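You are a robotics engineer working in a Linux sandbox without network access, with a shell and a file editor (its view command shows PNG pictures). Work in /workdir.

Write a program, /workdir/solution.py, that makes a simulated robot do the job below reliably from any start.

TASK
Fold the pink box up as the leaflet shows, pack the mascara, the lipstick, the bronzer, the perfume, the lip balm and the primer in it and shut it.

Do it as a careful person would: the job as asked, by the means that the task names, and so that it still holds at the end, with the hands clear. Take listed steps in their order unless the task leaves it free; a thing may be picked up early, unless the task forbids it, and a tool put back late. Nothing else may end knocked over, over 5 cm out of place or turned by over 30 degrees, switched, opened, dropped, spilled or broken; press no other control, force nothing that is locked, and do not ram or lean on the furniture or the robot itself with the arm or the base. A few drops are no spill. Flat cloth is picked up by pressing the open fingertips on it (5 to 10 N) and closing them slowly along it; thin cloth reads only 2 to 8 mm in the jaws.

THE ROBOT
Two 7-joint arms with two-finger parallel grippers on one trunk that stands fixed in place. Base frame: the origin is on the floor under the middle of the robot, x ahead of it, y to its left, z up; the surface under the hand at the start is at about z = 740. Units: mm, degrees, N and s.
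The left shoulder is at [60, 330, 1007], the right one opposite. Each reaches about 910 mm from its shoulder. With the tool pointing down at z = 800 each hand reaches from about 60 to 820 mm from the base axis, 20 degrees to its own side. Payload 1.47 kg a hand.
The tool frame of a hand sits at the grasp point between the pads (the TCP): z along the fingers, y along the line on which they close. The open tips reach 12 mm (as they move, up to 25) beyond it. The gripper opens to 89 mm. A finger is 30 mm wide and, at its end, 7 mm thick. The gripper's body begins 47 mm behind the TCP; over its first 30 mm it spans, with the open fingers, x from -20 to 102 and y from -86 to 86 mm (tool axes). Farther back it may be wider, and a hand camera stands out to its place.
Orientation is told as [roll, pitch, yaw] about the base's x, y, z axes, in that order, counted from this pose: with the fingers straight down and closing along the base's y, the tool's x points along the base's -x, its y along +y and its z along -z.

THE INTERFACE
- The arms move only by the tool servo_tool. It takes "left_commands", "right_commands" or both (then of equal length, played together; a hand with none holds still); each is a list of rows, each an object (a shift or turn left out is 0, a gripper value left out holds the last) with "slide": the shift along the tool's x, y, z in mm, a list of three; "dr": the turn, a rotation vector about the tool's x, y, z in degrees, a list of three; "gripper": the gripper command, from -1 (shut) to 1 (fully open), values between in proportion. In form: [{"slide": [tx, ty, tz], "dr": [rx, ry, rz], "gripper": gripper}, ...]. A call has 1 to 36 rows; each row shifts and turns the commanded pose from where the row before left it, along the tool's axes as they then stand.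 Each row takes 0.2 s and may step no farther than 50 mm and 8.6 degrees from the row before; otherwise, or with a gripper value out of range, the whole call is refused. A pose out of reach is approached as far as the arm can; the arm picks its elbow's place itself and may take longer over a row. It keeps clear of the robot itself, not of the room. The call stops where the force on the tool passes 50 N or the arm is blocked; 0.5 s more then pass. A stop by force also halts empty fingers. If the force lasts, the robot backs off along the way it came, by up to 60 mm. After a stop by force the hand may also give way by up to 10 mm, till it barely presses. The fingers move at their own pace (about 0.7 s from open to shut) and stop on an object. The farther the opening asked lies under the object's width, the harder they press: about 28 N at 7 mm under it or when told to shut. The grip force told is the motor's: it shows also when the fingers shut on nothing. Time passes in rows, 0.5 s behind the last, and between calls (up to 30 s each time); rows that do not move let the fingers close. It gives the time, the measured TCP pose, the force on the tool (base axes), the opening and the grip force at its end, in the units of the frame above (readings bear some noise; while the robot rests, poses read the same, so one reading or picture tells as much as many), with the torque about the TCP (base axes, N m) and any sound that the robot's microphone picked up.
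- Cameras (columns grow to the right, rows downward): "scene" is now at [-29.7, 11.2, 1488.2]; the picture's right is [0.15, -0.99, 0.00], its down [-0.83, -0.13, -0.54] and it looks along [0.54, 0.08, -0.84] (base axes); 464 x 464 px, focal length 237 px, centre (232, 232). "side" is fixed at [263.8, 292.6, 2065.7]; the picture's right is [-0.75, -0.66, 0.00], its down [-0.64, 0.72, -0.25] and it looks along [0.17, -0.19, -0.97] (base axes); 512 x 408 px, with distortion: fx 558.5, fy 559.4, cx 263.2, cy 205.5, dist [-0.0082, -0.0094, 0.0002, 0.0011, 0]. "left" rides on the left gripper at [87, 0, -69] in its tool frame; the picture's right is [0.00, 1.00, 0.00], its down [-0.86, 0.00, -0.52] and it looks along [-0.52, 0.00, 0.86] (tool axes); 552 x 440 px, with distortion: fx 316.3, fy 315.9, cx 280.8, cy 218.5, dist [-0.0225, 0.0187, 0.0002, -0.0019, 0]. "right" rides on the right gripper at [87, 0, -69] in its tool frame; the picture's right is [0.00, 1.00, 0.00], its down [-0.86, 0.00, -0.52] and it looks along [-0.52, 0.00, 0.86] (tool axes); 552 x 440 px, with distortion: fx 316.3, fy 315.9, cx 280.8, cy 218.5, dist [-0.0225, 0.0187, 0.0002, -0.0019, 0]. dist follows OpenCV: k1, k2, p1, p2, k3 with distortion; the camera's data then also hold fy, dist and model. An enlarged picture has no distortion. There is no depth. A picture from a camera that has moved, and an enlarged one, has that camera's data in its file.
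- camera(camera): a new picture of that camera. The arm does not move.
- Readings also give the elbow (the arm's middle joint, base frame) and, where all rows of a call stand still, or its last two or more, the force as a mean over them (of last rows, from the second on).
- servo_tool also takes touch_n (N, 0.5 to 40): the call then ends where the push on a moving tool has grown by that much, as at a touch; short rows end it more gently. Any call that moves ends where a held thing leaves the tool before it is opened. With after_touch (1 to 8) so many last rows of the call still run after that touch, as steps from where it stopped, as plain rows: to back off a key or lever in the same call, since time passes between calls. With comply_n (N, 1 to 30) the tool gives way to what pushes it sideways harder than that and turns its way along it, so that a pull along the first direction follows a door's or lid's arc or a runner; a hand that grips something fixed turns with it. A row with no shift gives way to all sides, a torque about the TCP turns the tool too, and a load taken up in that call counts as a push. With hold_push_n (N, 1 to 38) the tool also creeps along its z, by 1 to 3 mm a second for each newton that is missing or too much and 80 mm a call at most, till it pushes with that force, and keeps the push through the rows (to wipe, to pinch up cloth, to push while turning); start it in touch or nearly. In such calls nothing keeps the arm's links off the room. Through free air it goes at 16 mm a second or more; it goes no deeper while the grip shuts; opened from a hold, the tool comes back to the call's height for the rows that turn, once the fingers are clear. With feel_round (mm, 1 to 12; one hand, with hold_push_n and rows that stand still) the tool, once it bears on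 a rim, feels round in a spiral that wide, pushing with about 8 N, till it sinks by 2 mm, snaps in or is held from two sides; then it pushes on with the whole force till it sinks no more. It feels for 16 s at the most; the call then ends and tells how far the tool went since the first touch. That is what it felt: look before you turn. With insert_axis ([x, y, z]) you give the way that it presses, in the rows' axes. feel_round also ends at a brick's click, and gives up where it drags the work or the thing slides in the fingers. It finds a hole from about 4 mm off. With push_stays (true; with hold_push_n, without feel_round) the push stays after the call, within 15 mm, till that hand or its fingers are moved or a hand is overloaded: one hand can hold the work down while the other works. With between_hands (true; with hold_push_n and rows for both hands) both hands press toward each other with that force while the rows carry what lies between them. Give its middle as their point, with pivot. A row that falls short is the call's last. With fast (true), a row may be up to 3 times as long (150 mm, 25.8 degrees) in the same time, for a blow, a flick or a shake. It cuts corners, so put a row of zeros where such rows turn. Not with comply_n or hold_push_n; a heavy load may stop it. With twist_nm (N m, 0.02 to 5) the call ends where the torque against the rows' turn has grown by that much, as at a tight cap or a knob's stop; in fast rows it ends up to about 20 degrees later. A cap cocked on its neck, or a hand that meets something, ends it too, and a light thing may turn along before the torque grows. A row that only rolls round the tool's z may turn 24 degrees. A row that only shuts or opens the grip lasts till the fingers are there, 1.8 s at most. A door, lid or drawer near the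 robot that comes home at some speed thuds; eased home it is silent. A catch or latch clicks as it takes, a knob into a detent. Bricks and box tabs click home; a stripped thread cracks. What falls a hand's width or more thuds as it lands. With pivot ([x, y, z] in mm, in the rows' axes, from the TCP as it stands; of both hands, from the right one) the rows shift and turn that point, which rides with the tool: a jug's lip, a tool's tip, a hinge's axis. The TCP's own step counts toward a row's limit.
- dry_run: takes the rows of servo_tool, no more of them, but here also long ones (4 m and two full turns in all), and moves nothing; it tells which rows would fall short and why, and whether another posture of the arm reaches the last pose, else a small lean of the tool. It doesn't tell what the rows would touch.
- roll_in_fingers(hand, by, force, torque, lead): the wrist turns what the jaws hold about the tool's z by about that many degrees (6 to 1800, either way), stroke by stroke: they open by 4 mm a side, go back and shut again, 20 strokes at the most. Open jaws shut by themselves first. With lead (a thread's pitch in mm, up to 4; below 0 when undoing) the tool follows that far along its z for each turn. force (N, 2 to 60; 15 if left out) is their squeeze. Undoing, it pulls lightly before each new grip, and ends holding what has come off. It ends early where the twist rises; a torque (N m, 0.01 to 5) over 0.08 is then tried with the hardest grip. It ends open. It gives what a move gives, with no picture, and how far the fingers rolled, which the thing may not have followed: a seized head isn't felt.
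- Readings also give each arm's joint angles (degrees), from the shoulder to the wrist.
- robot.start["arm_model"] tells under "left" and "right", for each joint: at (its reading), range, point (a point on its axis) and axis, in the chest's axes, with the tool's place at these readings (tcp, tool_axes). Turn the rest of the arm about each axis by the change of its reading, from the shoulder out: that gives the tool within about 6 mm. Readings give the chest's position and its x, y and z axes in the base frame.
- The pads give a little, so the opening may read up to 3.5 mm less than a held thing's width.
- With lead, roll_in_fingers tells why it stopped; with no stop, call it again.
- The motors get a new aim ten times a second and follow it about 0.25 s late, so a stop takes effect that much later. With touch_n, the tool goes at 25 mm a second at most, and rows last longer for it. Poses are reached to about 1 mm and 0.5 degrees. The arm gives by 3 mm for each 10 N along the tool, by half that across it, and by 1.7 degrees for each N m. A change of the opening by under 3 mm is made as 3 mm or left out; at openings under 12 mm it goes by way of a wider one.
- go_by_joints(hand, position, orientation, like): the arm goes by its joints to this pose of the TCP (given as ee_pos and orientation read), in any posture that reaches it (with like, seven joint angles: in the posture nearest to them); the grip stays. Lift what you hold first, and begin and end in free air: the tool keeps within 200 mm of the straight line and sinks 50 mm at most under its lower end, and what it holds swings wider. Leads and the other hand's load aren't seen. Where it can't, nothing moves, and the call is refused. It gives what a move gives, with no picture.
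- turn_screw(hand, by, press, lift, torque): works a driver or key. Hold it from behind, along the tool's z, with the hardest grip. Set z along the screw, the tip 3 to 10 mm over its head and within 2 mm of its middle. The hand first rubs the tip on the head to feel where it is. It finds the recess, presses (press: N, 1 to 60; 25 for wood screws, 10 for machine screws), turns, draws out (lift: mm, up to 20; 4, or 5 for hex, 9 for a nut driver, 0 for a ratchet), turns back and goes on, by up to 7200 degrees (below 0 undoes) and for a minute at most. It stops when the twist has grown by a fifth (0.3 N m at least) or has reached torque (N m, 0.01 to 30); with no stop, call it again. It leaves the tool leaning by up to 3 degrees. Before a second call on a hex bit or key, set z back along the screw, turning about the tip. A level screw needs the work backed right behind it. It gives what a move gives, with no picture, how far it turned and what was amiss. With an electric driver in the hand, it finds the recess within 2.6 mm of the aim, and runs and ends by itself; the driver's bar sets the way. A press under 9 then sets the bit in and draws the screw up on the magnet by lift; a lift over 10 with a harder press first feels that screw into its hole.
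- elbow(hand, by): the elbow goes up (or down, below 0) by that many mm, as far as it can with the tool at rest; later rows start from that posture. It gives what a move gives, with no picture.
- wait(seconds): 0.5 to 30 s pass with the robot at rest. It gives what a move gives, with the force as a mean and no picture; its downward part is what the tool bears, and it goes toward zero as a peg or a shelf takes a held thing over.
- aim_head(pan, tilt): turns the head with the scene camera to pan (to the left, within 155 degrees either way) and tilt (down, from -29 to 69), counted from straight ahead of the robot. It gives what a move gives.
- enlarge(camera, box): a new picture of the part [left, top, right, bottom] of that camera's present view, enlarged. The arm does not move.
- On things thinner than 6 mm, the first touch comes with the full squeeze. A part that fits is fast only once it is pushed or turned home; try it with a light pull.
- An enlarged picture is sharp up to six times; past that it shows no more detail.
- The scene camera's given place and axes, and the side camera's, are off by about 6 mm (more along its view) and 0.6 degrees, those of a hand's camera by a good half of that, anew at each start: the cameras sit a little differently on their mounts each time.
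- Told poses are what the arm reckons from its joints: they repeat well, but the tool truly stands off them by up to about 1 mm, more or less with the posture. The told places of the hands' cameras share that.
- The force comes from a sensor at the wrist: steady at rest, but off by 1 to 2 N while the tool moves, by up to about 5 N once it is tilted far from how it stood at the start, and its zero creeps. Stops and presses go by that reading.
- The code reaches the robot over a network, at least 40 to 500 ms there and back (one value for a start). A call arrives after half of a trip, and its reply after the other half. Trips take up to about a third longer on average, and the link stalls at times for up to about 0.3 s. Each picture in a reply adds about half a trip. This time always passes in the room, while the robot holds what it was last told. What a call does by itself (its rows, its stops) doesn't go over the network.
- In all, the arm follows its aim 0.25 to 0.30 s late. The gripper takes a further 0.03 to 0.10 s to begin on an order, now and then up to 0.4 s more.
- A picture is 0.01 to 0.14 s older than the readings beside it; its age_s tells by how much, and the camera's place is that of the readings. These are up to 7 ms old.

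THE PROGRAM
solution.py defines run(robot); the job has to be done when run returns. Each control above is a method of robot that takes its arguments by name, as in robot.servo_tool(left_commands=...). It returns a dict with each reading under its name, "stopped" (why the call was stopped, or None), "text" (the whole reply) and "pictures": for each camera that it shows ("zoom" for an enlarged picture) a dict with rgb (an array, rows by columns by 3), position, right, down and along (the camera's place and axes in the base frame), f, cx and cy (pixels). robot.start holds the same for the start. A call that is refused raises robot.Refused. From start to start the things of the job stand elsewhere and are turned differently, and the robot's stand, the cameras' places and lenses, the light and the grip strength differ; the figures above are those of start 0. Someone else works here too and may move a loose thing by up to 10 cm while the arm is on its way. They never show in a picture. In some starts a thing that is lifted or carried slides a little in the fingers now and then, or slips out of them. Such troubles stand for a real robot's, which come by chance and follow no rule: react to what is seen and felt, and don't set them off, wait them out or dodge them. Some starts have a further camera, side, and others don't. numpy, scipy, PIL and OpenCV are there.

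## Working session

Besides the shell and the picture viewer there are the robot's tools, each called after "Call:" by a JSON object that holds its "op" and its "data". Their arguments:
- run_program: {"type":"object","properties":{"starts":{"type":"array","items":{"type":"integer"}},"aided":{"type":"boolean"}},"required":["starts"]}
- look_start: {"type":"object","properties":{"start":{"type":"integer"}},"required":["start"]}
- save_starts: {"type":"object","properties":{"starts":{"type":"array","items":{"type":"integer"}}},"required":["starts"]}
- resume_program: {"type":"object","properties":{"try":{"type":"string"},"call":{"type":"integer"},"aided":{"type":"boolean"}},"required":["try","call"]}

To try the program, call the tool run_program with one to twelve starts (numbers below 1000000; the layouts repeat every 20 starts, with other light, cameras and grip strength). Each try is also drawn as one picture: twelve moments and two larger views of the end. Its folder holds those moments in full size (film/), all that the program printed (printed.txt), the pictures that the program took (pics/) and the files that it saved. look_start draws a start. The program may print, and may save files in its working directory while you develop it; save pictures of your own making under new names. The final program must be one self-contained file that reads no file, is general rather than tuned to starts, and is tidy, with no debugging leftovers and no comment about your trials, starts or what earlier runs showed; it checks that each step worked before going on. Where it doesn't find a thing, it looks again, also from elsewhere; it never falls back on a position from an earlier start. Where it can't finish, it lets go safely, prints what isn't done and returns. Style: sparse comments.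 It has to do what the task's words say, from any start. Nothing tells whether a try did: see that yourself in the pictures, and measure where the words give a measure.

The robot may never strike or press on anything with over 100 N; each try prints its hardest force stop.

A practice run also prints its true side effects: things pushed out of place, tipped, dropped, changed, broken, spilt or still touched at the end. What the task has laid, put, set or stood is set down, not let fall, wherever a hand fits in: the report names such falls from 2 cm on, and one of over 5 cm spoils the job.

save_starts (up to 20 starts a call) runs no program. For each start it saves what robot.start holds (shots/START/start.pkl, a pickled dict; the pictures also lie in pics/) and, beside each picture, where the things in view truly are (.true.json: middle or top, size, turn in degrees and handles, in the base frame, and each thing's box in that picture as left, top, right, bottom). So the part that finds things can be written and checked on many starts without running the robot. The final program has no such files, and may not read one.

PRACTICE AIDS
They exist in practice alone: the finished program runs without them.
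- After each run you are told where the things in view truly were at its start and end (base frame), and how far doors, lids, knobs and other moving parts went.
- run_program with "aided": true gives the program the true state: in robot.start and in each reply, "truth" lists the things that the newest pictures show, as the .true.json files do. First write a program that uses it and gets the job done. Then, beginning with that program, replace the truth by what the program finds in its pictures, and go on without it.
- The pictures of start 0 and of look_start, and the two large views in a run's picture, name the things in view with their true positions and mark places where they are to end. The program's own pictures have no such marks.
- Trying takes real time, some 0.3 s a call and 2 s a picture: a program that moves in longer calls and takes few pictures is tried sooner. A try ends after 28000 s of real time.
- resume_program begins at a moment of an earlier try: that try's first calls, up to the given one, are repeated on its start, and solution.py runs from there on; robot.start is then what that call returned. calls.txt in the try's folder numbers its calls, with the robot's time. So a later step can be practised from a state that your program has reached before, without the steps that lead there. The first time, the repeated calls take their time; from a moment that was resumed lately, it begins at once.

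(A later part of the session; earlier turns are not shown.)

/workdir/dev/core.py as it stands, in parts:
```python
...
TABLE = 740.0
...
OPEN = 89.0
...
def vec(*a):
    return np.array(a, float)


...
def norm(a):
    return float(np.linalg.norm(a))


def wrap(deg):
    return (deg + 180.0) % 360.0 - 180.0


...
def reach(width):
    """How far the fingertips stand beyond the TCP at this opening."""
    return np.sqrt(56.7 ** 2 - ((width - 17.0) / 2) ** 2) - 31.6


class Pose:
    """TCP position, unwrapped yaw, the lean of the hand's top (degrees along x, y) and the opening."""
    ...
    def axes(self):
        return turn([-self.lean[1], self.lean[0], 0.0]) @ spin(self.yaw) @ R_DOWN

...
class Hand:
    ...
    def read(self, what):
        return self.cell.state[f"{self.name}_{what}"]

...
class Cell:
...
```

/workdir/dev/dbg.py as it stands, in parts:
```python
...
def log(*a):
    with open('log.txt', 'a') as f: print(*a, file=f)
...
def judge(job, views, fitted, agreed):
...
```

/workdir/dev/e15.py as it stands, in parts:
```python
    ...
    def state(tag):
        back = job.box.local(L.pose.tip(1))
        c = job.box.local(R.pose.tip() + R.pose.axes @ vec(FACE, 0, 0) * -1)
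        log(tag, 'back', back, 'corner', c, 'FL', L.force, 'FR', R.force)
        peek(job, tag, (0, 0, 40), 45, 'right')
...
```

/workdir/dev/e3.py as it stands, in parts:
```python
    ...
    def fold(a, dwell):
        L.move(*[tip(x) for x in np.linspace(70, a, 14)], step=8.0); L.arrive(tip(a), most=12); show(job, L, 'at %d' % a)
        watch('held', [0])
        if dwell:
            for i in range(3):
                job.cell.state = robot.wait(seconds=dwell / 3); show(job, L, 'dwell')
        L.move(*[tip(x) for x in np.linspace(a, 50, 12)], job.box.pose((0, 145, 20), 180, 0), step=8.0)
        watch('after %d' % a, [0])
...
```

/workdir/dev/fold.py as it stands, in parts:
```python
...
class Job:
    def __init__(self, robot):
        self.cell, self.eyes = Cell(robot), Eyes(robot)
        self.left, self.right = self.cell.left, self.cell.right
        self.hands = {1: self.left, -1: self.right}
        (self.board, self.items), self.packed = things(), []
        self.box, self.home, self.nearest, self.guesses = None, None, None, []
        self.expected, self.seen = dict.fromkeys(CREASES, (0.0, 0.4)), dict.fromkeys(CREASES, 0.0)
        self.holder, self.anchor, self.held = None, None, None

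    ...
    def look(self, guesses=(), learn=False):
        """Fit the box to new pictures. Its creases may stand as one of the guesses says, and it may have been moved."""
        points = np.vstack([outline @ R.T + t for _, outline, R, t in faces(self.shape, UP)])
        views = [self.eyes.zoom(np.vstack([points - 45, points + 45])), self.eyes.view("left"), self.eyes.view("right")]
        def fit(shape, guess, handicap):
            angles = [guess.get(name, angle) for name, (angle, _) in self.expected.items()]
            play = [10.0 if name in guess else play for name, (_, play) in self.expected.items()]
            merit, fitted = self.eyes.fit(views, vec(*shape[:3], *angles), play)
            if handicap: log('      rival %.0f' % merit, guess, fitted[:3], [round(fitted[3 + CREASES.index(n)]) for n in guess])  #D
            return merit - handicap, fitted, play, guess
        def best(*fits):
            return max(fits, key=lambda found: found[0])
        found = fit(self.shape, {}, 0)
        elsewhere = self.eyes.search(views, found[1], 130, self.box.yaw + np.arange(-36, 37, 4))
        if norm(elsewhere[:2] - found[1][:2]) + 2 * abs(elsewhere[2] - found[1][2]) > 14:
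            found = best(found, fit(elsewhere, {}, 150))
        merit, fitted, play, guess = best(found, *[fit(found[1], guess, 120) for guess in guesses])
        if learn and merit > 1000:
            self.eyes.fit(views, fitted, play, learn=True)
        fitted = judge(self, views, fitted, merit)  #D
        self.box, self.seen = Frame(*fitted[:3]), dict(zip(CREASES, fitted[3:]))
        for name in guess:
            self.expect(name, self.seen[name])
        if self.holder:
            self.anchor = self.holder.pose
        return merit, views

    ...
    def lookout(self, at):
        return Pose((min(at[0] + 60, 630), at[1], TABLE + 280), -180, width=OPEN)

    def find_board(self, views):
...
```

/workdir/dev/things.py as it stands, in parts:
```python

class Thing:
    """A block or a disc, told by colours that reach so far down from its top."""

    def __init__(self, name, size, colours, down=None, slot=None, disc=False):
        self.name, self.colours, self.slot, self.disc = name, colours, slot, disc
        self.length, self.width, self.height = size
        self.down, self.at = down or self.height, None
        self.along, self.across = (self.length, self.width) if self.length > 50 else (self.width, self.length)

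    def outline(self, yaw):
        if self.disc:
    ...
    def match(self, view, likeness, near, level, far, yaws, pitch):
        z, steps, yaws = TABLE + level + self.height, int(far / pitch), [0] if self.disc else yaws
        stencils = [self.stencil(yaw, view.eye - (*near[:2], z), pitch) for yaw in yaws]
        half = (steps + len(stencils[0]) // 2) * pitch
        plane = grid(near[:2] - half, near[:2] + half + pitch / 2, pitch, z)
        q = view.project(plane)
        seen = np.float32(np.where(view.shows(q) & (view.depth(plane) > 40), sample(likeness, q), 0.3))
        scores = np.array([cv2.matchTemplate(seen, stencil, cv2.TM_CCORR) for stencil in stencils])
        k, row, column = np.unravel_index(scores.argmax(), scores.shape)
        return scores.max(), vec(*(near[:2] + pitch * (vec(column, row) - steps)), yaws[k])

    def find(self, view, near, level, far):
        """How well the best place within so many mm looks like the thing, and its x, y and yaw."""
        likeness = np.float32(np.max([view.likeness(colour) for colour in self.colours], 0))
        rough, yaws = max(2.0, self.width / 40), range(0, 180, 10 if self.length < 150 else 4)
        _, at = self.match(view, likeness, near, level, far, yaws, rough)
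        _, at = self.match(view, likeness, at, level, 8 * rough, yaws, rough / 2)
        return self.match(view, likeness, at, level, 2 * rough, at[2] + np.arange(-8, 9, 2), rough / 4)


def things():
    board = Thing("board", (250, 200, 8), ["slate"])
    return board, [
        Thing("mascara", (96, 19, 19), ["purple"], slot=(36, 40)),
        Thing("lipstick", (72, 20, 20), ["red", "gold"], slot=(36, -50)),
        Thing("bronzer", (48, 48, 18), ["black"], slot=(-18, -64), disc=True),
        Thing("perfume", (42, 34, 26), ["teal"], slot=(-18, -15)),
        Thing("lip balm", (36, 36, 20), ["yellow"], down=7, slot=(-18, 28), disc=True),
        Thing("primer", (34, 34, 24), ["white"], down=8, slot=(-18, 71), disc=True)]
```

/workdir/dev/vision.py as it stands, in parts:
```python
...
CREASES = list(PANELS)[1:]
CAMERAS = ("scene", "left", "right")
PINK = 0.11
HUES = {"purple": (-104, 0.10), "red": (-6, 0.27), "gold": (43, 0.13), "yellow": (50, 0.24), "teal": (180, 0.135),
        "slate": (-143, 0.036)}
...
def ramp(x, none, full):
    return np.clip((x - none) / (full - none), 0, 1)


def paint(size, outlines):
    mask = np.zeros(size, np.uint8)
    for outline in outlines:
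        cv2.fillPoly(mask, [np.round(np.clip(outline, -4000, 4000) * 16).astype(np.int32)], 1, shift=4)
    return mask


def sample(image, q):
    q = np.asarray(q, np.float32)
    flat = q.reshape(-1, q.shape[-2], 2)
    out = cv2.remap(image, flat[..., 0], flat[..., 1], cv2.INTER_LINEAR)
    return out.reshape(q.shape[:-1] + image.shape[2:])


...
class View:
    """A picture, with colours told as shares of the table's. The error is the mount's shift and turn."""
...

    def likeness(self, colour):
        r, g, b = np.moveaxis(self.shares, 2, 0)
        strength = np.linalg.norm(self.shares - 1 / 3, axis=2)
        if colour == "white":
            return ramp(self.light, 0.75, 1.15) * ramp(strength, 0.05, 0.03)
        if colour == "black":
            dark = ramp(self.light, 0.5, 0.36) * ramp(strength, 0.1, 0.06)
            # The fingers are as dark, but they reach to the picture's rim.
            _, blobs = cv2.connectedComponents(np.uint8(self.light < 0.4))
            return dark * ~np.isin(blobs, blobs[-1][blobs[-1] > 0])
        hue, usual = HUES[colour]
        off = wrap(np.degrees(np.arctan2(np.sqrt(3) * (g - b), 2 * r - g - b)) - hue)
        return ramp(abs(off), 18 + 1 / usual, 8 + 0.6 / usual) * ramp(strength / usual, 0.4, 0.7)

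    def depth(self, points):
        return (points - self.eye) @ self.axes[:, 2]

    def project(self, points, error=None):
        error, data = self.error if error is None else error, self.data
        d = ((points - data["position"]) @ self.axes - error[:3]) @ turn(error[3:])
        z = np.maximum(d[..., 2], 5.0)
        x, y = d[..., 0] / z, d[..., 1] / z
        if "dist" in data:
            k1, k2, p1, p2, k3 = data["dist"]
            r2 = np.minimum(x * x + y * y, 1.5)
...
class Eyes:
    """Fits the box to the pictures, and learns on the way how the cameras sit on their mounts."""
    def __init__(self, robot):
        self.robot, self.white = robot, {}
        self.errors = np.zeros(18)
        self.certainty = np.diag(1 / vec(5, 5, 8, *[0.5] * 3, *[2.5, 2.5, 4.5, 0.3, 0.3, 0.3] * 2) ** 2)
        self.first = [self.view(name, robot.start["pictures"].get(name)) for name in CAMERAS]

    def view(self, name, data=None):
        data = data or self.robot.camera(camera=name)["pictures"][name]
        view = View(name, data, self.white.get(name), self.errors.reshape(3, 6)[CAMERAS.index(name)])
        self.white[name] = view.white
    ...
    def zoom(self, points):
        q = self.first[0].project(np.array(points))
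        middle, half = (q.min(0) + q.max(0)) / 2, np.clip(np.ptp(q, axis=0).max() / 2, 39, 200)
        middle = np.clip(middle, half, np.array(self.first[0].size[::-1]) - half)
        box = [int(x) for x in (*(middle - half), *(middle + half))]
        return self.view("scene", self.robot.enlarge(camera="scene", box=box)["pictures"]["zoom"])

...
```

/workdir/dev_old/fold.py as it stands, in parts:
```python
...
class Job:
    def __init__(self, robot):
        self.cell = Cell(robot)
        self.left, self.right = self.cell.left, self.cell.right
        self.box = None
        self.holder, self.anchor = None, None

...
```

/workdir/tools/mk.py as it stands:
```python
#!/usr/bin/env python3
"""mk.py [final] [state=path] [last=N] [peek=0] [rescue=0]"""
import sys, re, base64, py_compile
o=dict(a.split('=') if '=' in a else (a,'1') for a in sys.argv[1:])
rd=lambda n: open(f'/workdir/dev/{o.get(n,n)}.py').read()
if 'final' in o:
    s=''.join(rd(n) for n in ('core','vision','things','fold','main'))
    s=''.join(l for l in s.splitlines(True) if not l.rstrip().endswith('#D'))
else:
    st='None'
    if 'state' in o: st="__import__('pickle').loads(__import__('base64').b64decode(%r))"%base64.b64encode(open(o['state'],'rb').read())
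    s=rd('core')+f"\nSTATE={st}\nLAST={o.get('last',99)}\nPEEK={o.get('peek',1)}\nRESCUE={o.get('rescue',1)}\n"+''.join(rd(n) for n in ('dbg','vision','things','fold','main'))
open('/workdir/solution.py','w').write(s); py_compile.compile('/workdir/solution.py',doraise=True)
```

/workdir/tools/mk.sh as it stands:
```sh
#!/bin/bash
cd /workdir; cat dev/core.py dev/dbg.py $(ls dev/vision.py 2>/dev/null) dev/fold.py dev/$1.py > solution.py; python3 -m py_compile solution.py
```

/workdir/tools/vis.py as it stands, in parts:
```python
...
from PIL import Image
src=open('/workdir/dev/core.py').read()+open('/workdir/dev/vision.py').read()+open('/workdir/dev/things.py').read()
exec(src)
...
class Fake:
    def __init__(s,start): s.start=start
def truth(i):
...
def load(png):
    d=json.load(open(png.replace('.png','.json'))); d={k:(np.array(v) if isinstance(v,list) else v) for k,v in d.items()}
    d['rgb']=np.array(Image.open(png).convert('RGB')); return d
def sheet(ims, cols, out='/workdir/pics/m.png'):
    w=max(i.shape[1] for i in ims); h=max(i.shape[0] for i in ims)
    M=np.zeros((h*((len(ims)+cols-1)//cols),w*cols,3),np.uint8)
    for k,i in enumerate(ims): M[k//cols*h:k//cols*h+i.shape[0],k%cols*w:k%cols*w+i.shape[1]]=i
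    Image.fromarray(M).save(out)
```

View /workdir/pics/m.png

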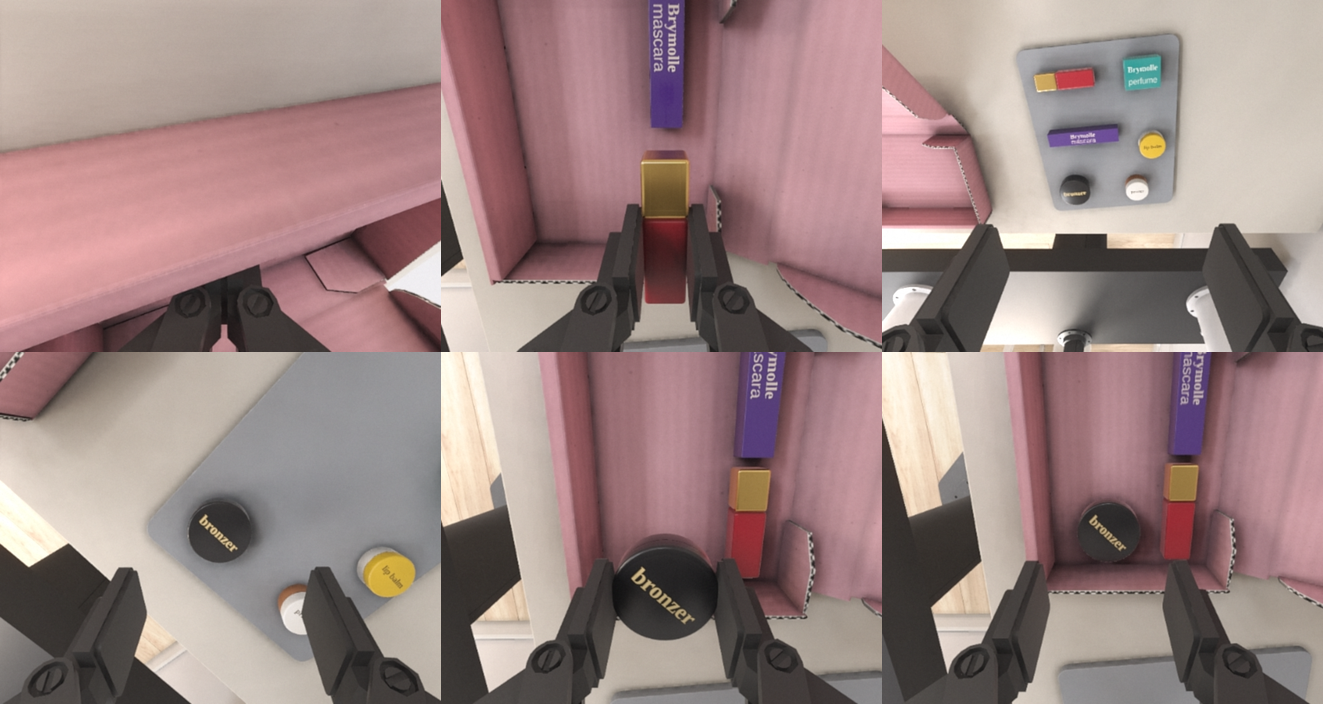

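```bash
cd /workdir && cat > tools/t11.py <<'EOF'
exec(open('/workdir/tools/vis.py').read())
st=pickle.load(open('/workdir/runs/068_start3/state15.pkl','rb')); print(st['white'])
P='/workdir/runs/068_start3/pics/'
pts={'367':dict(table=(100,450),board=(130,300),bronz=(228,240),primer=(228,318),finger=(330,90),pink=(220,50)),
'424':dict(table=(100,80),board=(150,350),bronz=(200,280),primer=(330,360),finger=(330,130)),
'431':dict(table=(200,80),pink=(100,270),bronz=(260,280),finger=(330,190)),
'436':dict(table=(330,280),pink=(100,290),bronz=(200,290),finger=(330,170),wall=(268,230),wall2=(275,340))}
for k,p in pts.items():
    d=load(P+k+'_right.png'); v=View('right',d,st['white']['right'])
    print(k,'mean',d['rgb'].mean().round(),'p50 p75',np.percentile(v.light,[50,75]).round(2).tolist(),{n:(round(float(v.light[q]),2),round(float(np.linalg.norm(v.shares[q]-1/3)),3)) for n,q in p.items()})
print(json.load(open(P+'436_right.json')))
EOF
python3 tools/t11.py
```

```text
{'scene': array([174.6, 166.8, 154.4], dtype=float32), 'left': array([181.6, 169.2, 158.8], dtype=float32), 'right': array([164.9, 156.5, 146.3], dtype=float32)}
367 mean 158.0 p50 p75 [1.14, 1.29] {'table': (1.28, 0.004), 'board': (1.02, 0.037), 'bronz': (0.43, 0.018), 'primer': (1.39, 0.012), 'finger': (0.49, 0.009), 'pink': (1.26, 0.05)}
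424 mean 144.0 p50 p75 [0.96, 1.17] {'table': (1.06, 0.008), 'board': (0.97, 0.034), 'bronz': (0.32, 0.016), 'primer': (1.46, 0.016), 'finger': (0.45, 0.009)}
431 mean 126.0 p50 p75 [0.83, 1.05] {'table': (0.46, 0.008), 'pink': (0.99, 0.053), 'bronz': (0.25, 0.025), 'finger': (0.34, 0.008)}
436 mean 126.0 p50 p75 [0.85, 1.06] {'table': (1.08, 0.004), 'pink': (1.01, 0.05), 'bronz': (0.28, 0.018), 'finger': (0.33, 0.007), 'wall': (0.31, 0.072), 'wall2': (0.55, 0.078)}
{'position': [379.3, 217.5, 944.9], 'right': [1.0, -0.0021, -0.003], 'down': [-0.0011, -0.9539, 0.3002], 'along': [-0.0035, -0.3002, -0.9539], 'f': 316.3, 'cx': 280.8, 'cy': 218.5, 'fy': 315.9, 'dist': [-0.0225, 0.0187, 0.0002, -0.0019, 0], 'model': 'radial', 'age_s': 0.046}
```

```bash
cd /workdir && python3 - <<'EOF'
s=open('dev/vision.py').read()
a=s.index("    def likeness(self, colour):"); b=s.index("    def depth(self, points):")
s=s[:a]+'''    def likeness(self, colour):
        r, g, b = np.moveaxis(self.shares, 2, 0)
        strength, shade = np.linalg.norm(self.shares - 1 / 3, axis=2), self.light / np.percentile(self.light, 75)
        if colour == "white":
            return ramp(shade, 0.8, 1.12) * ramp(strength, 0.045, 0.028)
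        if colour == "black":
            return ramp(shade, 0.56, 0.4) * ramp(strength, 0.07, 0.045)
        hue, usual = HUES[colour]
        off = wrap(np.degrees(np.arctan2(np.sqrt(3) * (g - b), 2 * r - g - b)) - hue)
        return ramp(abs(off), 18 + 1 / usual, 8 + 0.6 / usual) * ramp(strength / usual, 0.4, 0.7)

    def fingers(self):
        """Where a hand's camera sees its own fingers."""
        if "opening" not in self.data:
            return np.zeros(self.size, bool)
        half, end, hulls = self.data["opening"] / 2, reach(self.data["opening"]), []
        for part in (((half, 0), (half + 8, 0), (half, 38), (half + 19, 34)), ((half + 2, 30), (half + 24, 30), (4, 72), (half + 45, 58))):
            for s in (1, -1):
                points = np.array([(x, s * y, end - back) for x in (-17, 17) for y, back in part])
                q = self.project(self.data["position"] + (points - MOUNT) @ MOUNT_AXES @ self.axes.T)
                hulls.append(cv2.convexHull(np.float32(q))[:, 0])
        return cv2.dilate(paint(self.size, hulls), np.ones((5, 5), np.uint8)) > 0

'''+s[b:]
s=s.replace('PINK = 0.11\n','MOUNT, MOUNT_AXES = vec(87, 0, -69), np.column_stack([(0, 1, 0), (-0.857, 0, -0.515), (-0.515, 0, 0.857)])\nPINK = 0.11\n')
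s=s.replace('''        self.first = [self.view(name, robot.start["pictures"].get(name)) for name in CAMERAS]

    def view(self, name, data=None):
        data = data or self.robot.camera(camera=name)["pictures"][name]
''','''        self.first = [self.view(name, robot.start if name in robot.start["pictures"] else None) for name in CAMERAS]

    def view(self, name, reply=None):
        reply = reply or self.robot.camera(camera=name)
        data = dict(reply["pictures"].get("zoom") or reply["pictures"][name])
        if name != "scene":
            data["opening"] = reply[f"{name}_grip_width"]
''')
s=s.replace('self.robot.enlarge(camera="scene", box=box)["pictures"]["zoom"])','self.robot.enlarge(camera="scene", box=box))')
open('dev/vision.py','w').write(s)
s=open('dev/things.py').read()
s=s.replace('''        likeness = np.float32(np.max([view.likeness(colour) for colour in self.colours], 0))
''','''        likeness = np.float32(np.where(view.fingers(), UNSEEN, np.max([view.likeness(colour) for colour in self.colours], 0)))
''').replace("sample(likeness, q), 0.3))","sample(likeness, q), UNSEEN))").replace('["black"]','["black", "gold"]')
s=s.replace("\n\nclass Thing:","\n\nUNSEEN = 0.3\n\n\nclass Thing:",1)
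open('dev/things.py','w').write(s)
EOF
cat > tools/t11.py <<'EOF'
exec(open('/workdir/tools/vis.py').read())
st=pickle.load(open('/workdir/runs/068_start3/state15.pkl','rb'))
P='/workdir/runs/068_start3/pics/'
board,items=things(); ims=[]
for k,w,near,lev in (('367',89,(461,-82),8),('392',20,(433,169),59),('424',74,(379,-34),8),('431',47.3,(380,155),59),('436',55,(380,153),3),('355',0,(380,153),3)):
    d=load(P+k+'_right.png'); d['opening']=w; v=View('right',d,st['white']['right'],st['errors'][12:])
    im=d['rgb'].copy(); m=v.fingers(); im[m]=im[m]*0.5+(0,90,0); ims.append(im)
    print(k,[(t.name[:4],round(float(s),2),a.round().tolist()) for t in items for s,a in [t.find(v,vec(*near),lev,220 if k=='367' else 30)]])
sheet([cv2.resize(i,None,fx=.8,fy=.8) for i in ims],3)
EOF
python3 tools/t11.py
```

```text
367 [('masc', 0.85, [471.0, -52.0, 96.0]), ('lips', 0.76, [546.0, -33.0, 96.0]), ('bron', 0.66, [384.0, -38.0, 0.0]), ('perf', 0.85, [554.0, -126.0, 96.0]), ('lip ', 0.85, [460.0, -148.0, 0.0]), ('prim', 0.78, [386.0, -130.0, 0.0])]
392 [('masc', 0.22, [442.0, 212.0, 104.0]), ('lips', 0.48, [434.0, 172.0, 90.0]), ('bron', 0.25, [436.0, 180.0, 0.0]), ('perf', 0.13, [408.0, 157.0, 88.0]), ('lip ', 0.28, [434.0, 188.0, 0.0]), ('prim', 0.12, [416.0, 170.0, 0.0])]
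424 [('masc', 0.0, [408.0, 2.0, 114.0]), ('lips', 0.04, [380.0, -32.0, 64.0]), ('bron', 0.77, [382.0, -34.0, 0.0]), ('perf', 0.0, [401.0, -13.0, 12.0]), ('lip ', 0.0, [375.0, -33.0, 0.0]), ('prim', 0.01, [410.0, -72.0, 0.0])]
431 [('masc', 0.16, [414.0, 198.0, 88.0]), ('lips', 0.34, [412.0, 172.0, 94.0]), ('bron', 0.65, [381.0, 154.0, 0.0]), ('perf', 0.14, [344.0, 146.0, 72.0]), ('lip ', 0.14, [347.0, 153.0, 0.0]), ('prim', 0.36, [370.0, 124.0, 0.0])]
436 [('masc', 0.07, [430.0, 126.0, 142.0]), ('lips', 0.46, [430.0, 167.0, 78.0]), ('bron', 0.76, [381.0, 153.0, 0.0]), ('perf', 0.0, [382.0, 110.0, 84.0]), ('lip ', 0.0, [370.0, 150.0, 0.0]), ('prim', 0.0, [356.0, 165.0, 0.0])]
355 [('masc', 0.12, [400.0, 168.0, 128.0]), ('lips', 0.12, [390.0, 178.0, 118.0]), ('bron', 0.12, [392.0, 194.0, 0.0]), ('perf', 0.12, [384.0, 188.0, 130.0]), ('lip ', 0.13, [368.0, 190.0, 0.0]), ('prim', 0.13, [363.0, 189.0, 0.0])]
```

View /workdir/pics/m.png

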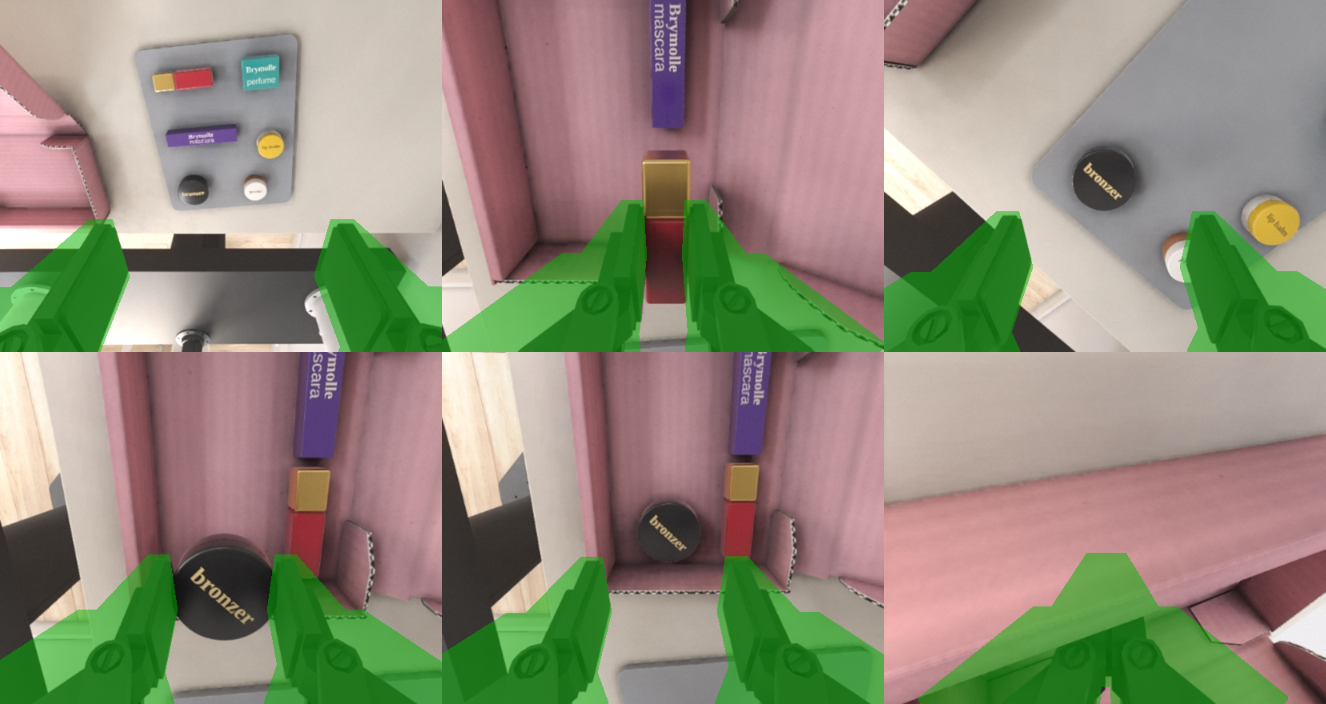

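```bash
cd /workdir && python3 - <<'EOF'
s=open('dev/vision.py').read()
s=s.replace("(((half, 0), (half + 8, 0), (half, 38), (half + 19, 34)), ((half + 2, 30), (half + 24, 30), (4, 72), (half + 45, 58)))","(((half, 0), (half + 7, 0), (half, 38), (half + 12, 36)), ((half + 2, 32), (half + 14, 32), (4, 72), (half + 26, 58)))")
s=s.replace("for x in (-17, 17)","for x in (-15.5, 15.5)").replace("np.ones((5, 5), np.uint8)","np.ones((3, 3), np.uint8)")
open('dev/vision.py','w').write(s)
s=open('dev/fold.py').read()
s=s.replace('''        return Pose((min(at[0] + 60, 630), at[1], TABLE + 280), -180, width=OPEN)
''','''        out = at[:2] + (60, 0) - self.right.shoulder
        return Pose((*(self.right.shoulder + out * np.clip(norm(out), 300, 620) / norm(out)), TABLE + 280), -180, width=OPEN)
''')
open('dev/fold.py','w').write(s)
s=open('dev/dbg.py').read()
open('dev/dbg.py','w').write(s)
s=open('dev/fold.py').read()
s=s.replace("log('      rival %.0f' % merit, guess, fitted[:3], [round(fitted[3 + CREASES.index(n)]) for n in guess])","rivals.append('%s>%s:%.0f' % ([round(a) for a in guess.values()] or fitted[:3], [round(fitted[3 + CREASES.index(n)]) for n in guess], merit))")
s=s.replace("        def fit(shape, guess, handicap):\n","        rivals = []  #D\n        def fit(shape, guess, handicap):\n")
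s=s.replace("        fitted = judge(self, views, fitted, merit)  #D\n","        fitted = judge(self, views, fitted, merit)  #D\n        if rivals: log('      rivals', *rivals, 'WON' * bool(guess))  #D\n")
open('dev/fold.py','w').write(s)
EOF
python3 tools/t11.py | cut -c1-250; python3 tools/mk.py state=runs/068_start3/state17.pkl; sed -n '347,349p' runs/068_start3/calls.txt
```

```text
367 [('masc', 0.85, [471.0, -52.0, 96.0]), ('lips', 0.76, [546.0, -33.0, 96.0]), ('bron', 0.66, [384.0, -38.0, 0.0]), ('perf', 0.85, [554.0, -126.0, 96.0]), ('lip ', 0.85, [460.0, -148.0, 0.0]), ('prim', 0.78, [386.0, -130.0, 0.0])]
392 [('masc', 0.22, [440.0, 212.0, 100.0]), ('lips', 0.5, [434.0, 172.0, 90.0]), ('bron', 0.26, [438.0, 180.0, 0.0]), ('perf', 0.14, [398.0, 124.0, 44.0]), ('lip ', 0.29, [434.0, 188.0, 0.0]), ('prim', 0.1, [414.0, 160.0, 0.0])]
424 [('masc', 0.0, [416.0, -7.0, 122.0]), ('lips', 0.04, [380.0, -32.0, 64.0]), ('bron', 0.77, [382.0, -34.0, 0.0]), ('perf', 0.0, [381.0, -30.0, -8.0]), ('lip ', 0.0, [375.0, -33.0, 0.0]), ('prim', 0.02, [411.0, -73.0, 0.0])]
431 [('masc', 0.14, [429.0, 202.0, 114.0]), ('lips', 0.37, [412.0, 172.0, 94.0]), ('bron', 0.66, [380.0, 154.0, 0.0]), ('perf', 0.14, [344.0, 140.0, 52.0]), ('lip ', 0.12, [344.0, 140.0, 0.0]), ('prim', 0.35, [370.0, 124.0, 0.0])]
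436 [('masc', 0.07, [430.0, 125.0, 128.0]), ('lips', 0.43, [430.0, 165.0, 78.0]), ('bron', 0.76, [381.0, 153.0, 0.0]), ('perf', 0.0, [374.0, 106.0, 100.0]), ('lip ', 0.0, [370.0, 150.0, 0.0]), ('prim', 0.0, [388.0, 170.0, 0.0])]
355 [('masc', 0.12, [414.0, 178.0, 148.0]), ('lips', 0.12, [403.0, 182.0, 146.0]), ('bron', 0.13, [393.0, 189.0, 0.0]), ('perf', 0.14, [392.0, 192.0, 24.0]), ('lip ', 0.13, [371.0, 190.0, 0.0]), ('prim', 0.13, [366.0, 188.0, 0.0])]
347 586.1 s camera
348 587.8 s servo_tool
349 592.3 s servo_tool
```

Call:
{"op": "resume_program", "data": {"try": "068_start3", "call": 348, "aided": true}}

```text
start 3: the program crashed; ended at 588 s after 2 calls; force stops 0; side effects: none; picture: runs/069_start3/film.png
truly, at the start (base frame, mm): pink box middle [484.0, 175.0, 741.0], turned -80.0 degrees; mascara middle [471.0, -51.0, 757.0], turned -84.0 degrees; pink box inside top [485.0, 175.0, 743.0], turned -80.0 degrees; lipstick middle [546.0, -32.0, 758.0], turned -84.0 degrees; bronzer middle [379.0, -34.0, 757.0], turned -84.0 degrees; perfume middle [555.0, -125.0, 761.0], turned -84.0 degrees; lip balm middle [458.0, -147.0, 758.0], turned -84.0 degrees; primer middle [386.0, -130.0, 760.0], turned -84.0 degrees; pink box front wall middle [392.0, 159.0, 741.0], turned to -0.0 degrees (shut 90.0, open 0.0); pink box wall top middle [367.0, 155.0, 741.0], turned to -0.0 degrees (shut 90.0, open 0.0); pink box inner wall middle [343.0, 151.0, 741.0], turned to 0.0 degrees (shut 90.0, open 0.0); pink box right front ear middle [410.0, 38.0, 741.0], turned to -0.0 degrees (shut 90.0, open 0.0); pink box right side middle [504.0, 53.0, 741.0], turned to 0.0 degrees (shut 90.0, open 0.0); pink box left front ear middle [369.0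, 280.0, 741.0], turned to -0.0 degrees (shut 90.0, open 0.0); pink box back wall middle [576.0, 190.0, 741.0], turned to -0.0 degrees (shut 90.0, open 0.0); pink box left side middle [463.0, 296.0, 741.0], turned to 0.0 degrees (shut 90.0, open 0.0)
truly, at the end (base frame, mm): pink box middle [397.0, 219.0, 741.0], turned -90.0 degrees; mascara middle [434.0, 259.0, 752.0], turned -90.0 degrees; pink box inside top [399.0, 219.0, 743.0], turned -90.0 degrees; lipstick middle [433.0, 168.0, 753.0], turned -90.0 degrees; bronzer middle [379.0, -34.0, 757.0], turned -84.0 degrees; perfume middle [555.0, -125.0, 761.0], turned -84.0 degrees; lip balm middle [458.0, -147.0, 758.0], turned -84.0 degrees; primer middle [386.0, -130.0, 760.0], turned -84.0 degrees; pink box right side middle [397.0, 117.0, 763.0], turned to 90.1 degrees (shut 90.0, open 0.0); pink box right front ear middle [329.0, 145.0, 763.0], turned to 89.6 degrees (shut 90.0, open 0.0); pink box right back ear middle [465.0, 142.0, 763.0], turned to 89.5 degrees (shut 90.0, open 0.0); pink box left side middle [397.0, 321.0, 763.0], turned to 88.6 degrees (shut 90.0, open 0.0); pink box right lid wing middle [550.0, 122.0, 820.0], turned to 89.5 degrees (shut 90.0, open 0.0); small work board middle [462.0, -82.0, 744.0], turned -84.0 degrees; pink box left back ear middle [466.0, 296.0, 763.0], turned to 89.1 degrees (shut 90.0, open 0.0); pink box wall top middle [328.0, 219.0, 785.0], turned to 79.4 degrees (shut 90.0, open 0.0)
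truly, parts that move: pink box front wall turns from 90 (shut) to 0 (open) degrees: -0 at the start, -0 to 89.4 on the way, 89.4 at the end; pink box wall top turns from 90 (shut) to 0 (open) degrees: -0 at the start, -0 to 79.4 on the way, 79.4 at the end; pink box inner wall turns from 90 (shut) to 0 (open) degrees: 0 at the start, 0 to 99.5 on the way, 99.5 at the end; pink box right front ear turns from 90 (shut) to 0 (open) degrees: -0 at the start, -0 to 89.6 on the way, 89.6 at the end; pink box right side turns from 90 (shut) to 0 (open) degrees: 0 at the start, 0 to 90.1 on the way, 90.1 at the end; pink box left front ear turns from 90 (shut) to 0 (open) degrees: -0 at the start, -0 to -0 on the way, -0 at the end; pink box back wall turns from 90 (shut) to 0 (open) degrees: -0 at the start, -0 to 89.9 on the way, 35.7 at the end; pink box left side turns from 90 (shut) to 0 (open) degrees: 0 at the start, 0 to 88.6 on the way, 88.6 at the end
Traceback (most recent call last):
  File "solution.py", line 1300, in run
    job = Job(robot)
  File "solution.py", line 647, in __init__
    self.cell, self.eyes = Cell(robot), Eyes(robot)
                                        ~~~~^^^^^^^
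  File "solution.py", line 505, in __init__
    self.first = [self.view(name, robot.start if name in robot.start["pictures"] else None) for name in CAMERAS]
                  ~~~~~~~~~^^^^^^^^^^^^^^^^^^^^^^^^^^^^^^^^^^^^^^^^^^^^^^^^^^^^^^^^^^^^^^^^
  File "solution.py", line 511, in view
    data["opening"] = reply[f"{name}_grip_width"]
                      ~~~~~^^^^^^^^^^^^^^^^^^^^^^
KeyError: 'left_grip_width'
```

```bash
cd /workdir && cut -c1-200 runs/069_start3/log.txt
```

```text
cut: runs/069_start3/log.txt: No such file or directory
```

```bash
cd /workdir && python3 - <<'EOF'
s=open('dev/vision.py').read()
s=s.replace('''    def __init__(self, robot):
        self.robot, self.white = robot, {}''','''    def __init__(self, cell):
        self.cell, self.robot, self.white = cell, cell.robot, {}''')
s=s.replace('''[self.view(name, robot.start if name in robot.start["pictures"] else None) for name in CAMERAS]

    def view(self, name, reply=None):
        reply = reply or self.robot.camera(camera=name)
        data = dict(reply["pictures"].get("zoom") or reply["pictures"][name])
        if name != "scene":
            data["opening"] = reply[f"{name}_grip_width"]
''','''[self.view(name, self.robot.start["pictures"].get(name)) for name in CAMERAS]

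    def view(self, name, data=None):
        data = dict(data or self.robot.camera(camera=name)["pictures"][name])
        if name != "scene":
            data["opening"] = self.cell.state[f"{name}_grip_width"]
''')
s=s.replace('self.robot.enlarge(camera="scene", box=box))','self.robot.enlarge(camera="scene", box=box)["pictures"]["zoom"])')
open('dev/vision.py','w').write(s)
s=open('dev/fold.py').read()
s=s.replace("        self.cell, self.eyes = Cell(robot), Eyes(robot)\n","        self.cell = Cell(robot)\n        self.eyes = Eyes(self.cell)\n")
open('dev/fold.py','w').write(s)
s=open('tools/vis.py').read()
s=s.replace("def __init__(s,start): s.start=start","def __init__(s,start): s.start=s.state=start; s.robot=s")
open('tools/vis.py','w').write(s)
EOF
python3 tools/mk.py state=runs/068_start3/state17.pkl
```

```text
(no output)
```

Call:
{"op": "resume_program", "data": {"try": "068_start3", "call": 348, "aided": true}}

```text
start 3: the program ran to its end; ended at 925 s after 185 calls; force stops 0; side effects: none; picture: runs/070_start3/film.png
truly, at the start (base frame, mm): pink box middle [484.0, 175.0, 741.0], turned -80.0 degrees; mascara middle [471.0, -51.0, 757.0], turned -84.0 degrees; pink box inside top [485.0, 175.0, 743.0], turned -80.0 degrees; lipstick middle [546.0, -32.0, 758.0], turned -84.0 degrees; bronzer middle [379.0, -34.0, 757.0], turned -84.0 degrees; perfume middle [555.0, -125.0, 761.0], turned -84.0 degrees; lip balm middle [458.0, -147.0, 758.0], turned -84.0 degrees; primer middle [386.0, -130.0, 760.0], turned -84.0 degrees; pink box front wall middle [392.0, 159.0, 741.0], turned to -0.0 degrees (shut 90.0, open 0.0); pink box wall top middle [367.0, 155.0, 741.0], turned to -0.0 degrees (shut 90.0, open 0.0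); pink box inner wall middle [343.0, 151.0, 741.0], turned to 0.0 degrees (shut 90.0, open 0.0); pink box right front ear middle [410.0, 38.0, 741.0], turned to -0.0 degrees (shut 90.0, open 0.0); pink box right side middle [504.0, 53.0, 741.0], turned to 0.0 degrees (shut 90.0, open 0.0); pink box left front ear middle [369.0, 280.0, 741.0], turned to -0.0 degrees (shut 90.0, open 0.0); pink box back wall middle [576.0, 190.0, 741.0], turned to -0.0 degrees (shut 90.0, open 0.0); pink box left side middle [463.0, 296.0, 741.0], turned to 0.0 degrees (shut 90.0, open 0.0)
truly, at the end (base frame, mm): pink box middle [397.0, 219.0, 741.0], turned -90.0 degrees; mascara middle [434.0, 259.0, 752.0], turned -90.0 degrees; pink box inside top [399.0, 219.0, 743.0], turned -90.0 degrees; lipstick middle [433.0, 168.0, 753.0], turned -90.0 degrees; bronzer middle [380.0, 156.0, 752.0], turned -45.0 degrees; perfume middle [380.0, 204.0, 756.0], turned 0.0 degrees; lip balm middle [381.0, 246.0, 753.0], turned -35.0 degrees; primer middle [380.0, 291.0, 755.0], turned -45.0 degrees; pink box wall top middle [329.0, 219.0, 785.0], turned to 79.4 degrees (shut 90.0, open 0.0); pink box left side middle [397.0, 321.0, 763.0], turned to 88.6 degrees (shut 90.0, open 0.0); pink box left front ear middle [329.0, 294.0, 764.0], turned to 89.5 degrees (shut 90.0, open 0.0); pink box inner wall middle [332.0, 219.0, 765.0], turned to 99.5 degrees (shut 90.0, open 0.0); pink box front wall middle [325.0, 219.0, 763.0], turned to 89.4 degrees (shut 90.0, open 0.0); pink box left back ear middle [466.0, 297.0, 763.0], turned to 89.1 degrees (shut 90.0, open 0.0); pink box left lid wing middle [551.0, 316.0, 820.0], turned to 90.3 degrees (shut 90.0, open 0.0); pink box back wall middle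 [486.0, 219.0, 754.0], turned to 35.7 degrees (shut 90.0, open 0.0)
truly, parts that move: pink box front wall turns from 90 (shut) to 0 (open) degrees: -0 at the start, -0 to 89.4 on the way, 89.4 at the end; pink box wall top turns from 90 (shut) to 0 (open) degrees: -0 at the start, -0 to 79.4 on the way, 79.4 at the end; pink box inner wall turns from 90 (shut) to 0 (open) degrees: 0 at the start, 0 to 99.5 on the way, 99.5 at the end; pink box right front ear turns from 90 (shut) to 0 (open) degrees: -0 at the start, -0 to 89.6 on the way, 89.6 at the end; pink box right side turns from 90 (shut) to 0 (open) degrees: 0 at the start, 0 to 90.1 on the way, 90.1 at the end; pink box left front ear turns from 90 (shut) to 0 (open) degrees: -0 at the start, -0 to 89.5 on the way, 89.5 at the end; pink box back wall turns from 90 (shut) to 0 (open) degrees: -0 at the start, -0 to 35.7 on the way, 35.7 at the end; pink box left side turns from 90 (shut) to 0 (open) degrees: 0 at the start, 0 to 88.6 on the way, 88.6 at the end
Not done, as the primer does not show clearly: packing the primer, shutting the lid.
```

```bash
cd /workdir && cut -c1-200 runs/070_start3/log.txt
```

```text
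STEP 17 packing the bronzer n=351 t=588
    bronzer spot 220 0.66 [383.8 -38.    0. ] err [ 4.8 -4.   0. ]
    perfume spot 220 0.85 [ 555.2 -126.    96. ] err [ 0.2 -1.   0. ]
    lip balm spot 220 0.85 [ 460.2 -147.     0. ] err [2.2 0.  0. ]
    primer spot 220 0.78 [ 386.2 -130.     0. ] err [0.2 0.  0. ]
    bronzer spot 30 0.77 [382.8 -34.5   0. ] err [ 3.8 -0.5  0. ]
bronzer grip 47.3 27.6
  LOOK n=362 [397.8 218.8   0.1] moved [-0.  -0.1  0. ] err [ 0.8 -0.2  0.1] L1506 stray [0, 0, 0] top=87/79 inner=92/100 flap=46/?
    bronzer held [ 0.5 -1.5] 0.66 [378.7 153.1   0. ] err [0.7 0.1 0. ]
    down r [-17.9 -62.2   9.2] F [0.2 0.1 0.8] w 47.3
    bronzer spot 30 0.75 [380.9 155.3   0. ] err [0.9 0.3 0. ]
    placed [-17.  -63.5] [-18 -64]
STEP 18 packing the perfume n=368 t=620
    perfume spot 30 0.83 [ 555.8 -126.    96. ] err [ 0.8 -1.   0. ]
perfume grip 42.1 27.9
  LOOK n=378 [397.7 219.   -0. ] moved [-0.   0.2 -0.1] err [ 0.7 -0.  -0. ] L1470 stray [0, 0, 0] top=87/79 inner=92/100 flap=45/?
    perfume held [1. 0.] 0.60 [380.9 204.7  -2. ] err [ 0.9  0.7 -2. ]
    down r [-17.9 -14.3  10.7] F [-0.2  0.3  0.7] w 42.1
    perfume spot 30 0.78 [381.2 203.   -2. ] err [ 1.2 -1.  -2. ]
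    placed [-16.5 -16. ] [-18 -15]
STEP 19 packing the lip balm n=384 t=650
    lip balm spot 30 0.87 [ 460.2 -147.     0. ] err [2.2 0.  0. ]
lip balm grip 35.9 27.3
  LOOK n=393 [398.1 219.7  -0. ] moved [ 0.3  0.8 -0. ] err [ 1.1  0.7 -0. ] L1392 stray [0, 0, 0] top=87/79 inner=92/100 flap=45/?
    lip balm held [ 0.5 -0.5] 0.72 [380.7 245.9   0. ] err [0.7 0.9 0. ]
    down r [-17.5  28.   10.1] F [-0.2 -0.5  1.5] w 35.9
    lip balm spot 30 0.89 [382.1 246.8   0. ] err [1.1 0.8 0. ]
    placed [-16.  27.] [-18  28]
STEP 20 packing the primer n=399 t=677
    primer spot 30 0.84 [ 387.8 -129.     0. ] err [1.8 1.  0. ]
primer grip 33.5 27.2
  LOOK n=408 [398.2 219.8  -0. ] moved [0.2 0.1 0. ] err [ 1.2  0.8 -0. ] L1602 stray [0, 0, 0] top=87/79 inner=92/100 flap=45/?
    primer held [-8.5  9. ] 0.19 [372.  298.8   0. ] err [-8.   9.8  0. ]
    down r [-17.5  70.1  10. ] F [-0.2 -0.4  0.9] w 33.5
    primer spot 30 0.40 [381.2 288.8   0. ] err [ 0.2 -0.2  0. ]
FAILED the primer is not in the box n=414
  LOOK n=422 [397.5 219.2  -0.1] moved [-0.8 -0.7 -0.1] err [ 0.5  0.2 -0.1] L2064 stray [0, 0, 0] top=87/79 flap=45/?
    primer spot 220 0.38 [272.8  27.    0. ] err [-108.2 -262.     0. ]
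    primer spot 220 0.74 [379.5 288.7   0. ] err [-1.5 -0.3  0. ]
    primer spot 30 0.42 [381.5 289.2   0. ] err [0.5 0.2 0. ]
    primer spot 220 0.38 [271.2  27.    0. ] err [-109.8 -262.     0. ]
    primer spot 220 0.74 [379.5 288.7   0. ] err [-1.5 -0.3  0. ]
    primer spot 30 0.42 [381.5 289.2   0. ] err [0.5 0.2 0. ]
    primer spot 220 0.38 [271.2  27.5   0. ] err [-109.8 -261.5    0. ]
    primer spot 220 0.74 [379.  288.7   0. ] err [-2.  -0.3  0. ]
    primer spot 30 0.42 [381.5 288.7   0. ] err [ 0.5 -0.3  0. ]
    primer spot 220 0.38 [271.8  27.    0. ] err [-109.2 -262.     0. ]
    primer spot 220 0.75 [379.5 288.2   0. ] err [-1.5 -0.8  0. ]
    primer spot 30 0.42 [381.5 288.7   0. ] err [ 0.5 -0.3  0. ]
primer grip 33.5 27.8
  LOOK n=459 [398.2 219.9  -0.1] moved [0.8 0.8 0. ] err [ 1.2  0.9 -0.1] L1626 stray [0, 0, 0] top=87/79 inner=92/100
    primer held [-8.5 10. ] 0.19 [371.3 300.5   0. ] err [-8.7 10.5  0. ]
    down r [-18.2  71.9  10.5] F [-0.1  0.2  0.6] w 33.5
    primer spot 30 0.39 [380.8 291.9   0. ] err [0.8 0.9 0. ]
FAILED the primer is not in the box n=465
  LOOK n=473 [397.3 219.1  -0.1] moved [-0.9 -0.8 -0. ] err [ 0.3  0.1 -0.1] L2148 stray [0, 0, 0] top=87/79 flap=45/?
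    primer spot 220 0.38 [271.2  27.    0. ] err [-108.8 -264.     0. ]
    primer spot 220 0.73 [378.8 291.6   0. ] err [-1.2  0.6  0. ]
    primer spot 30 0.39 [380.8 291.6   0. ] err [0.8 0.6 0. ]
    primer spot 220 0.37 [271.8  27.    0. ] err [-108.2 -264.     0. ]
    primer spot 220 0.73 [378.8 291.6   0. ] err [-1.2  0.6  0. ]
    primer spot 30 0.39 [380.3 291.6   0. ] err [0.3 0.6 0. ]
    primer spot 220 0.38 [271.2  27.5   0. ] err [-108.8 -263.5    0. ]
    primer spot 220 0.73 [378.8 291.1   0. ] err [-1.2  0.1  0. ]
    primer spot 30 0.38 [380.8 291.6   0. ] err [0.8 0.6 0. ]
    primer spot 220 0.38 [271.8  27.    0. ] err [-108.2 -264.     0. ]
    primer spot 220 0.73 [378.8 291.6   0. ] err [-1.2  0.6  0. ]
    primer spot 30 0.39 [380.8 291.6   0. ] err [0.8 0.6 0. ]
FAILED the primer does not show clearly n=498
  LOOK n=506 [397.4 219.1  -0.1] moved [0.1 0.  0. ] err [ 0.4  0.1 -0.1] L2058 stray [0, 0, 0] top=87/79 flap=46/?
    primer spot 220 0.38 [271.8  26.5   0. ] err [-108.2 -264.5    0. ]
    primer spot 220 0.73 [378.9 291.1   0. ] err [-1.1  0.1  0. ]
    primer spot 30 0.39 [380.9 291.6   0. ] err [0.9 0.6 0. ]
    primer spot 220 0.37 [272.2  27.5   0. ] err [-107.8 -263.5    0. ]
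    primer spot 220 0.72 [378.9 291.1   0. ] err [-1.1  0.1  0. ]
    primer spot 30 0.39 [380.9 291.6   0. ] err [0.9 0.6 0. ]
    primer spot 220 0.38 [271.2  27.5   0. ] err [-108.8 -263.5    0. ]
    primer spot 220 0.73 [378.9 291.1   0. ] err [-1.1  0.1  0. ]
    primer spot 30 0.40 [380.9 291.6   0. ] err [0.9 0.6 0. ]
    primer spot 220 0.37 [271.2  27.    0. ] err [-108.8 -264.     0. ]
    primer spot 220 0.73 [378.9 291.6   0. ] err [-1.1  0.6  0. ]
    primer spot 30 0.38 [380.9 291.6   0. ] err [0.9 0.6 0. ]
FAILED the primer does not show clearly n=530
```

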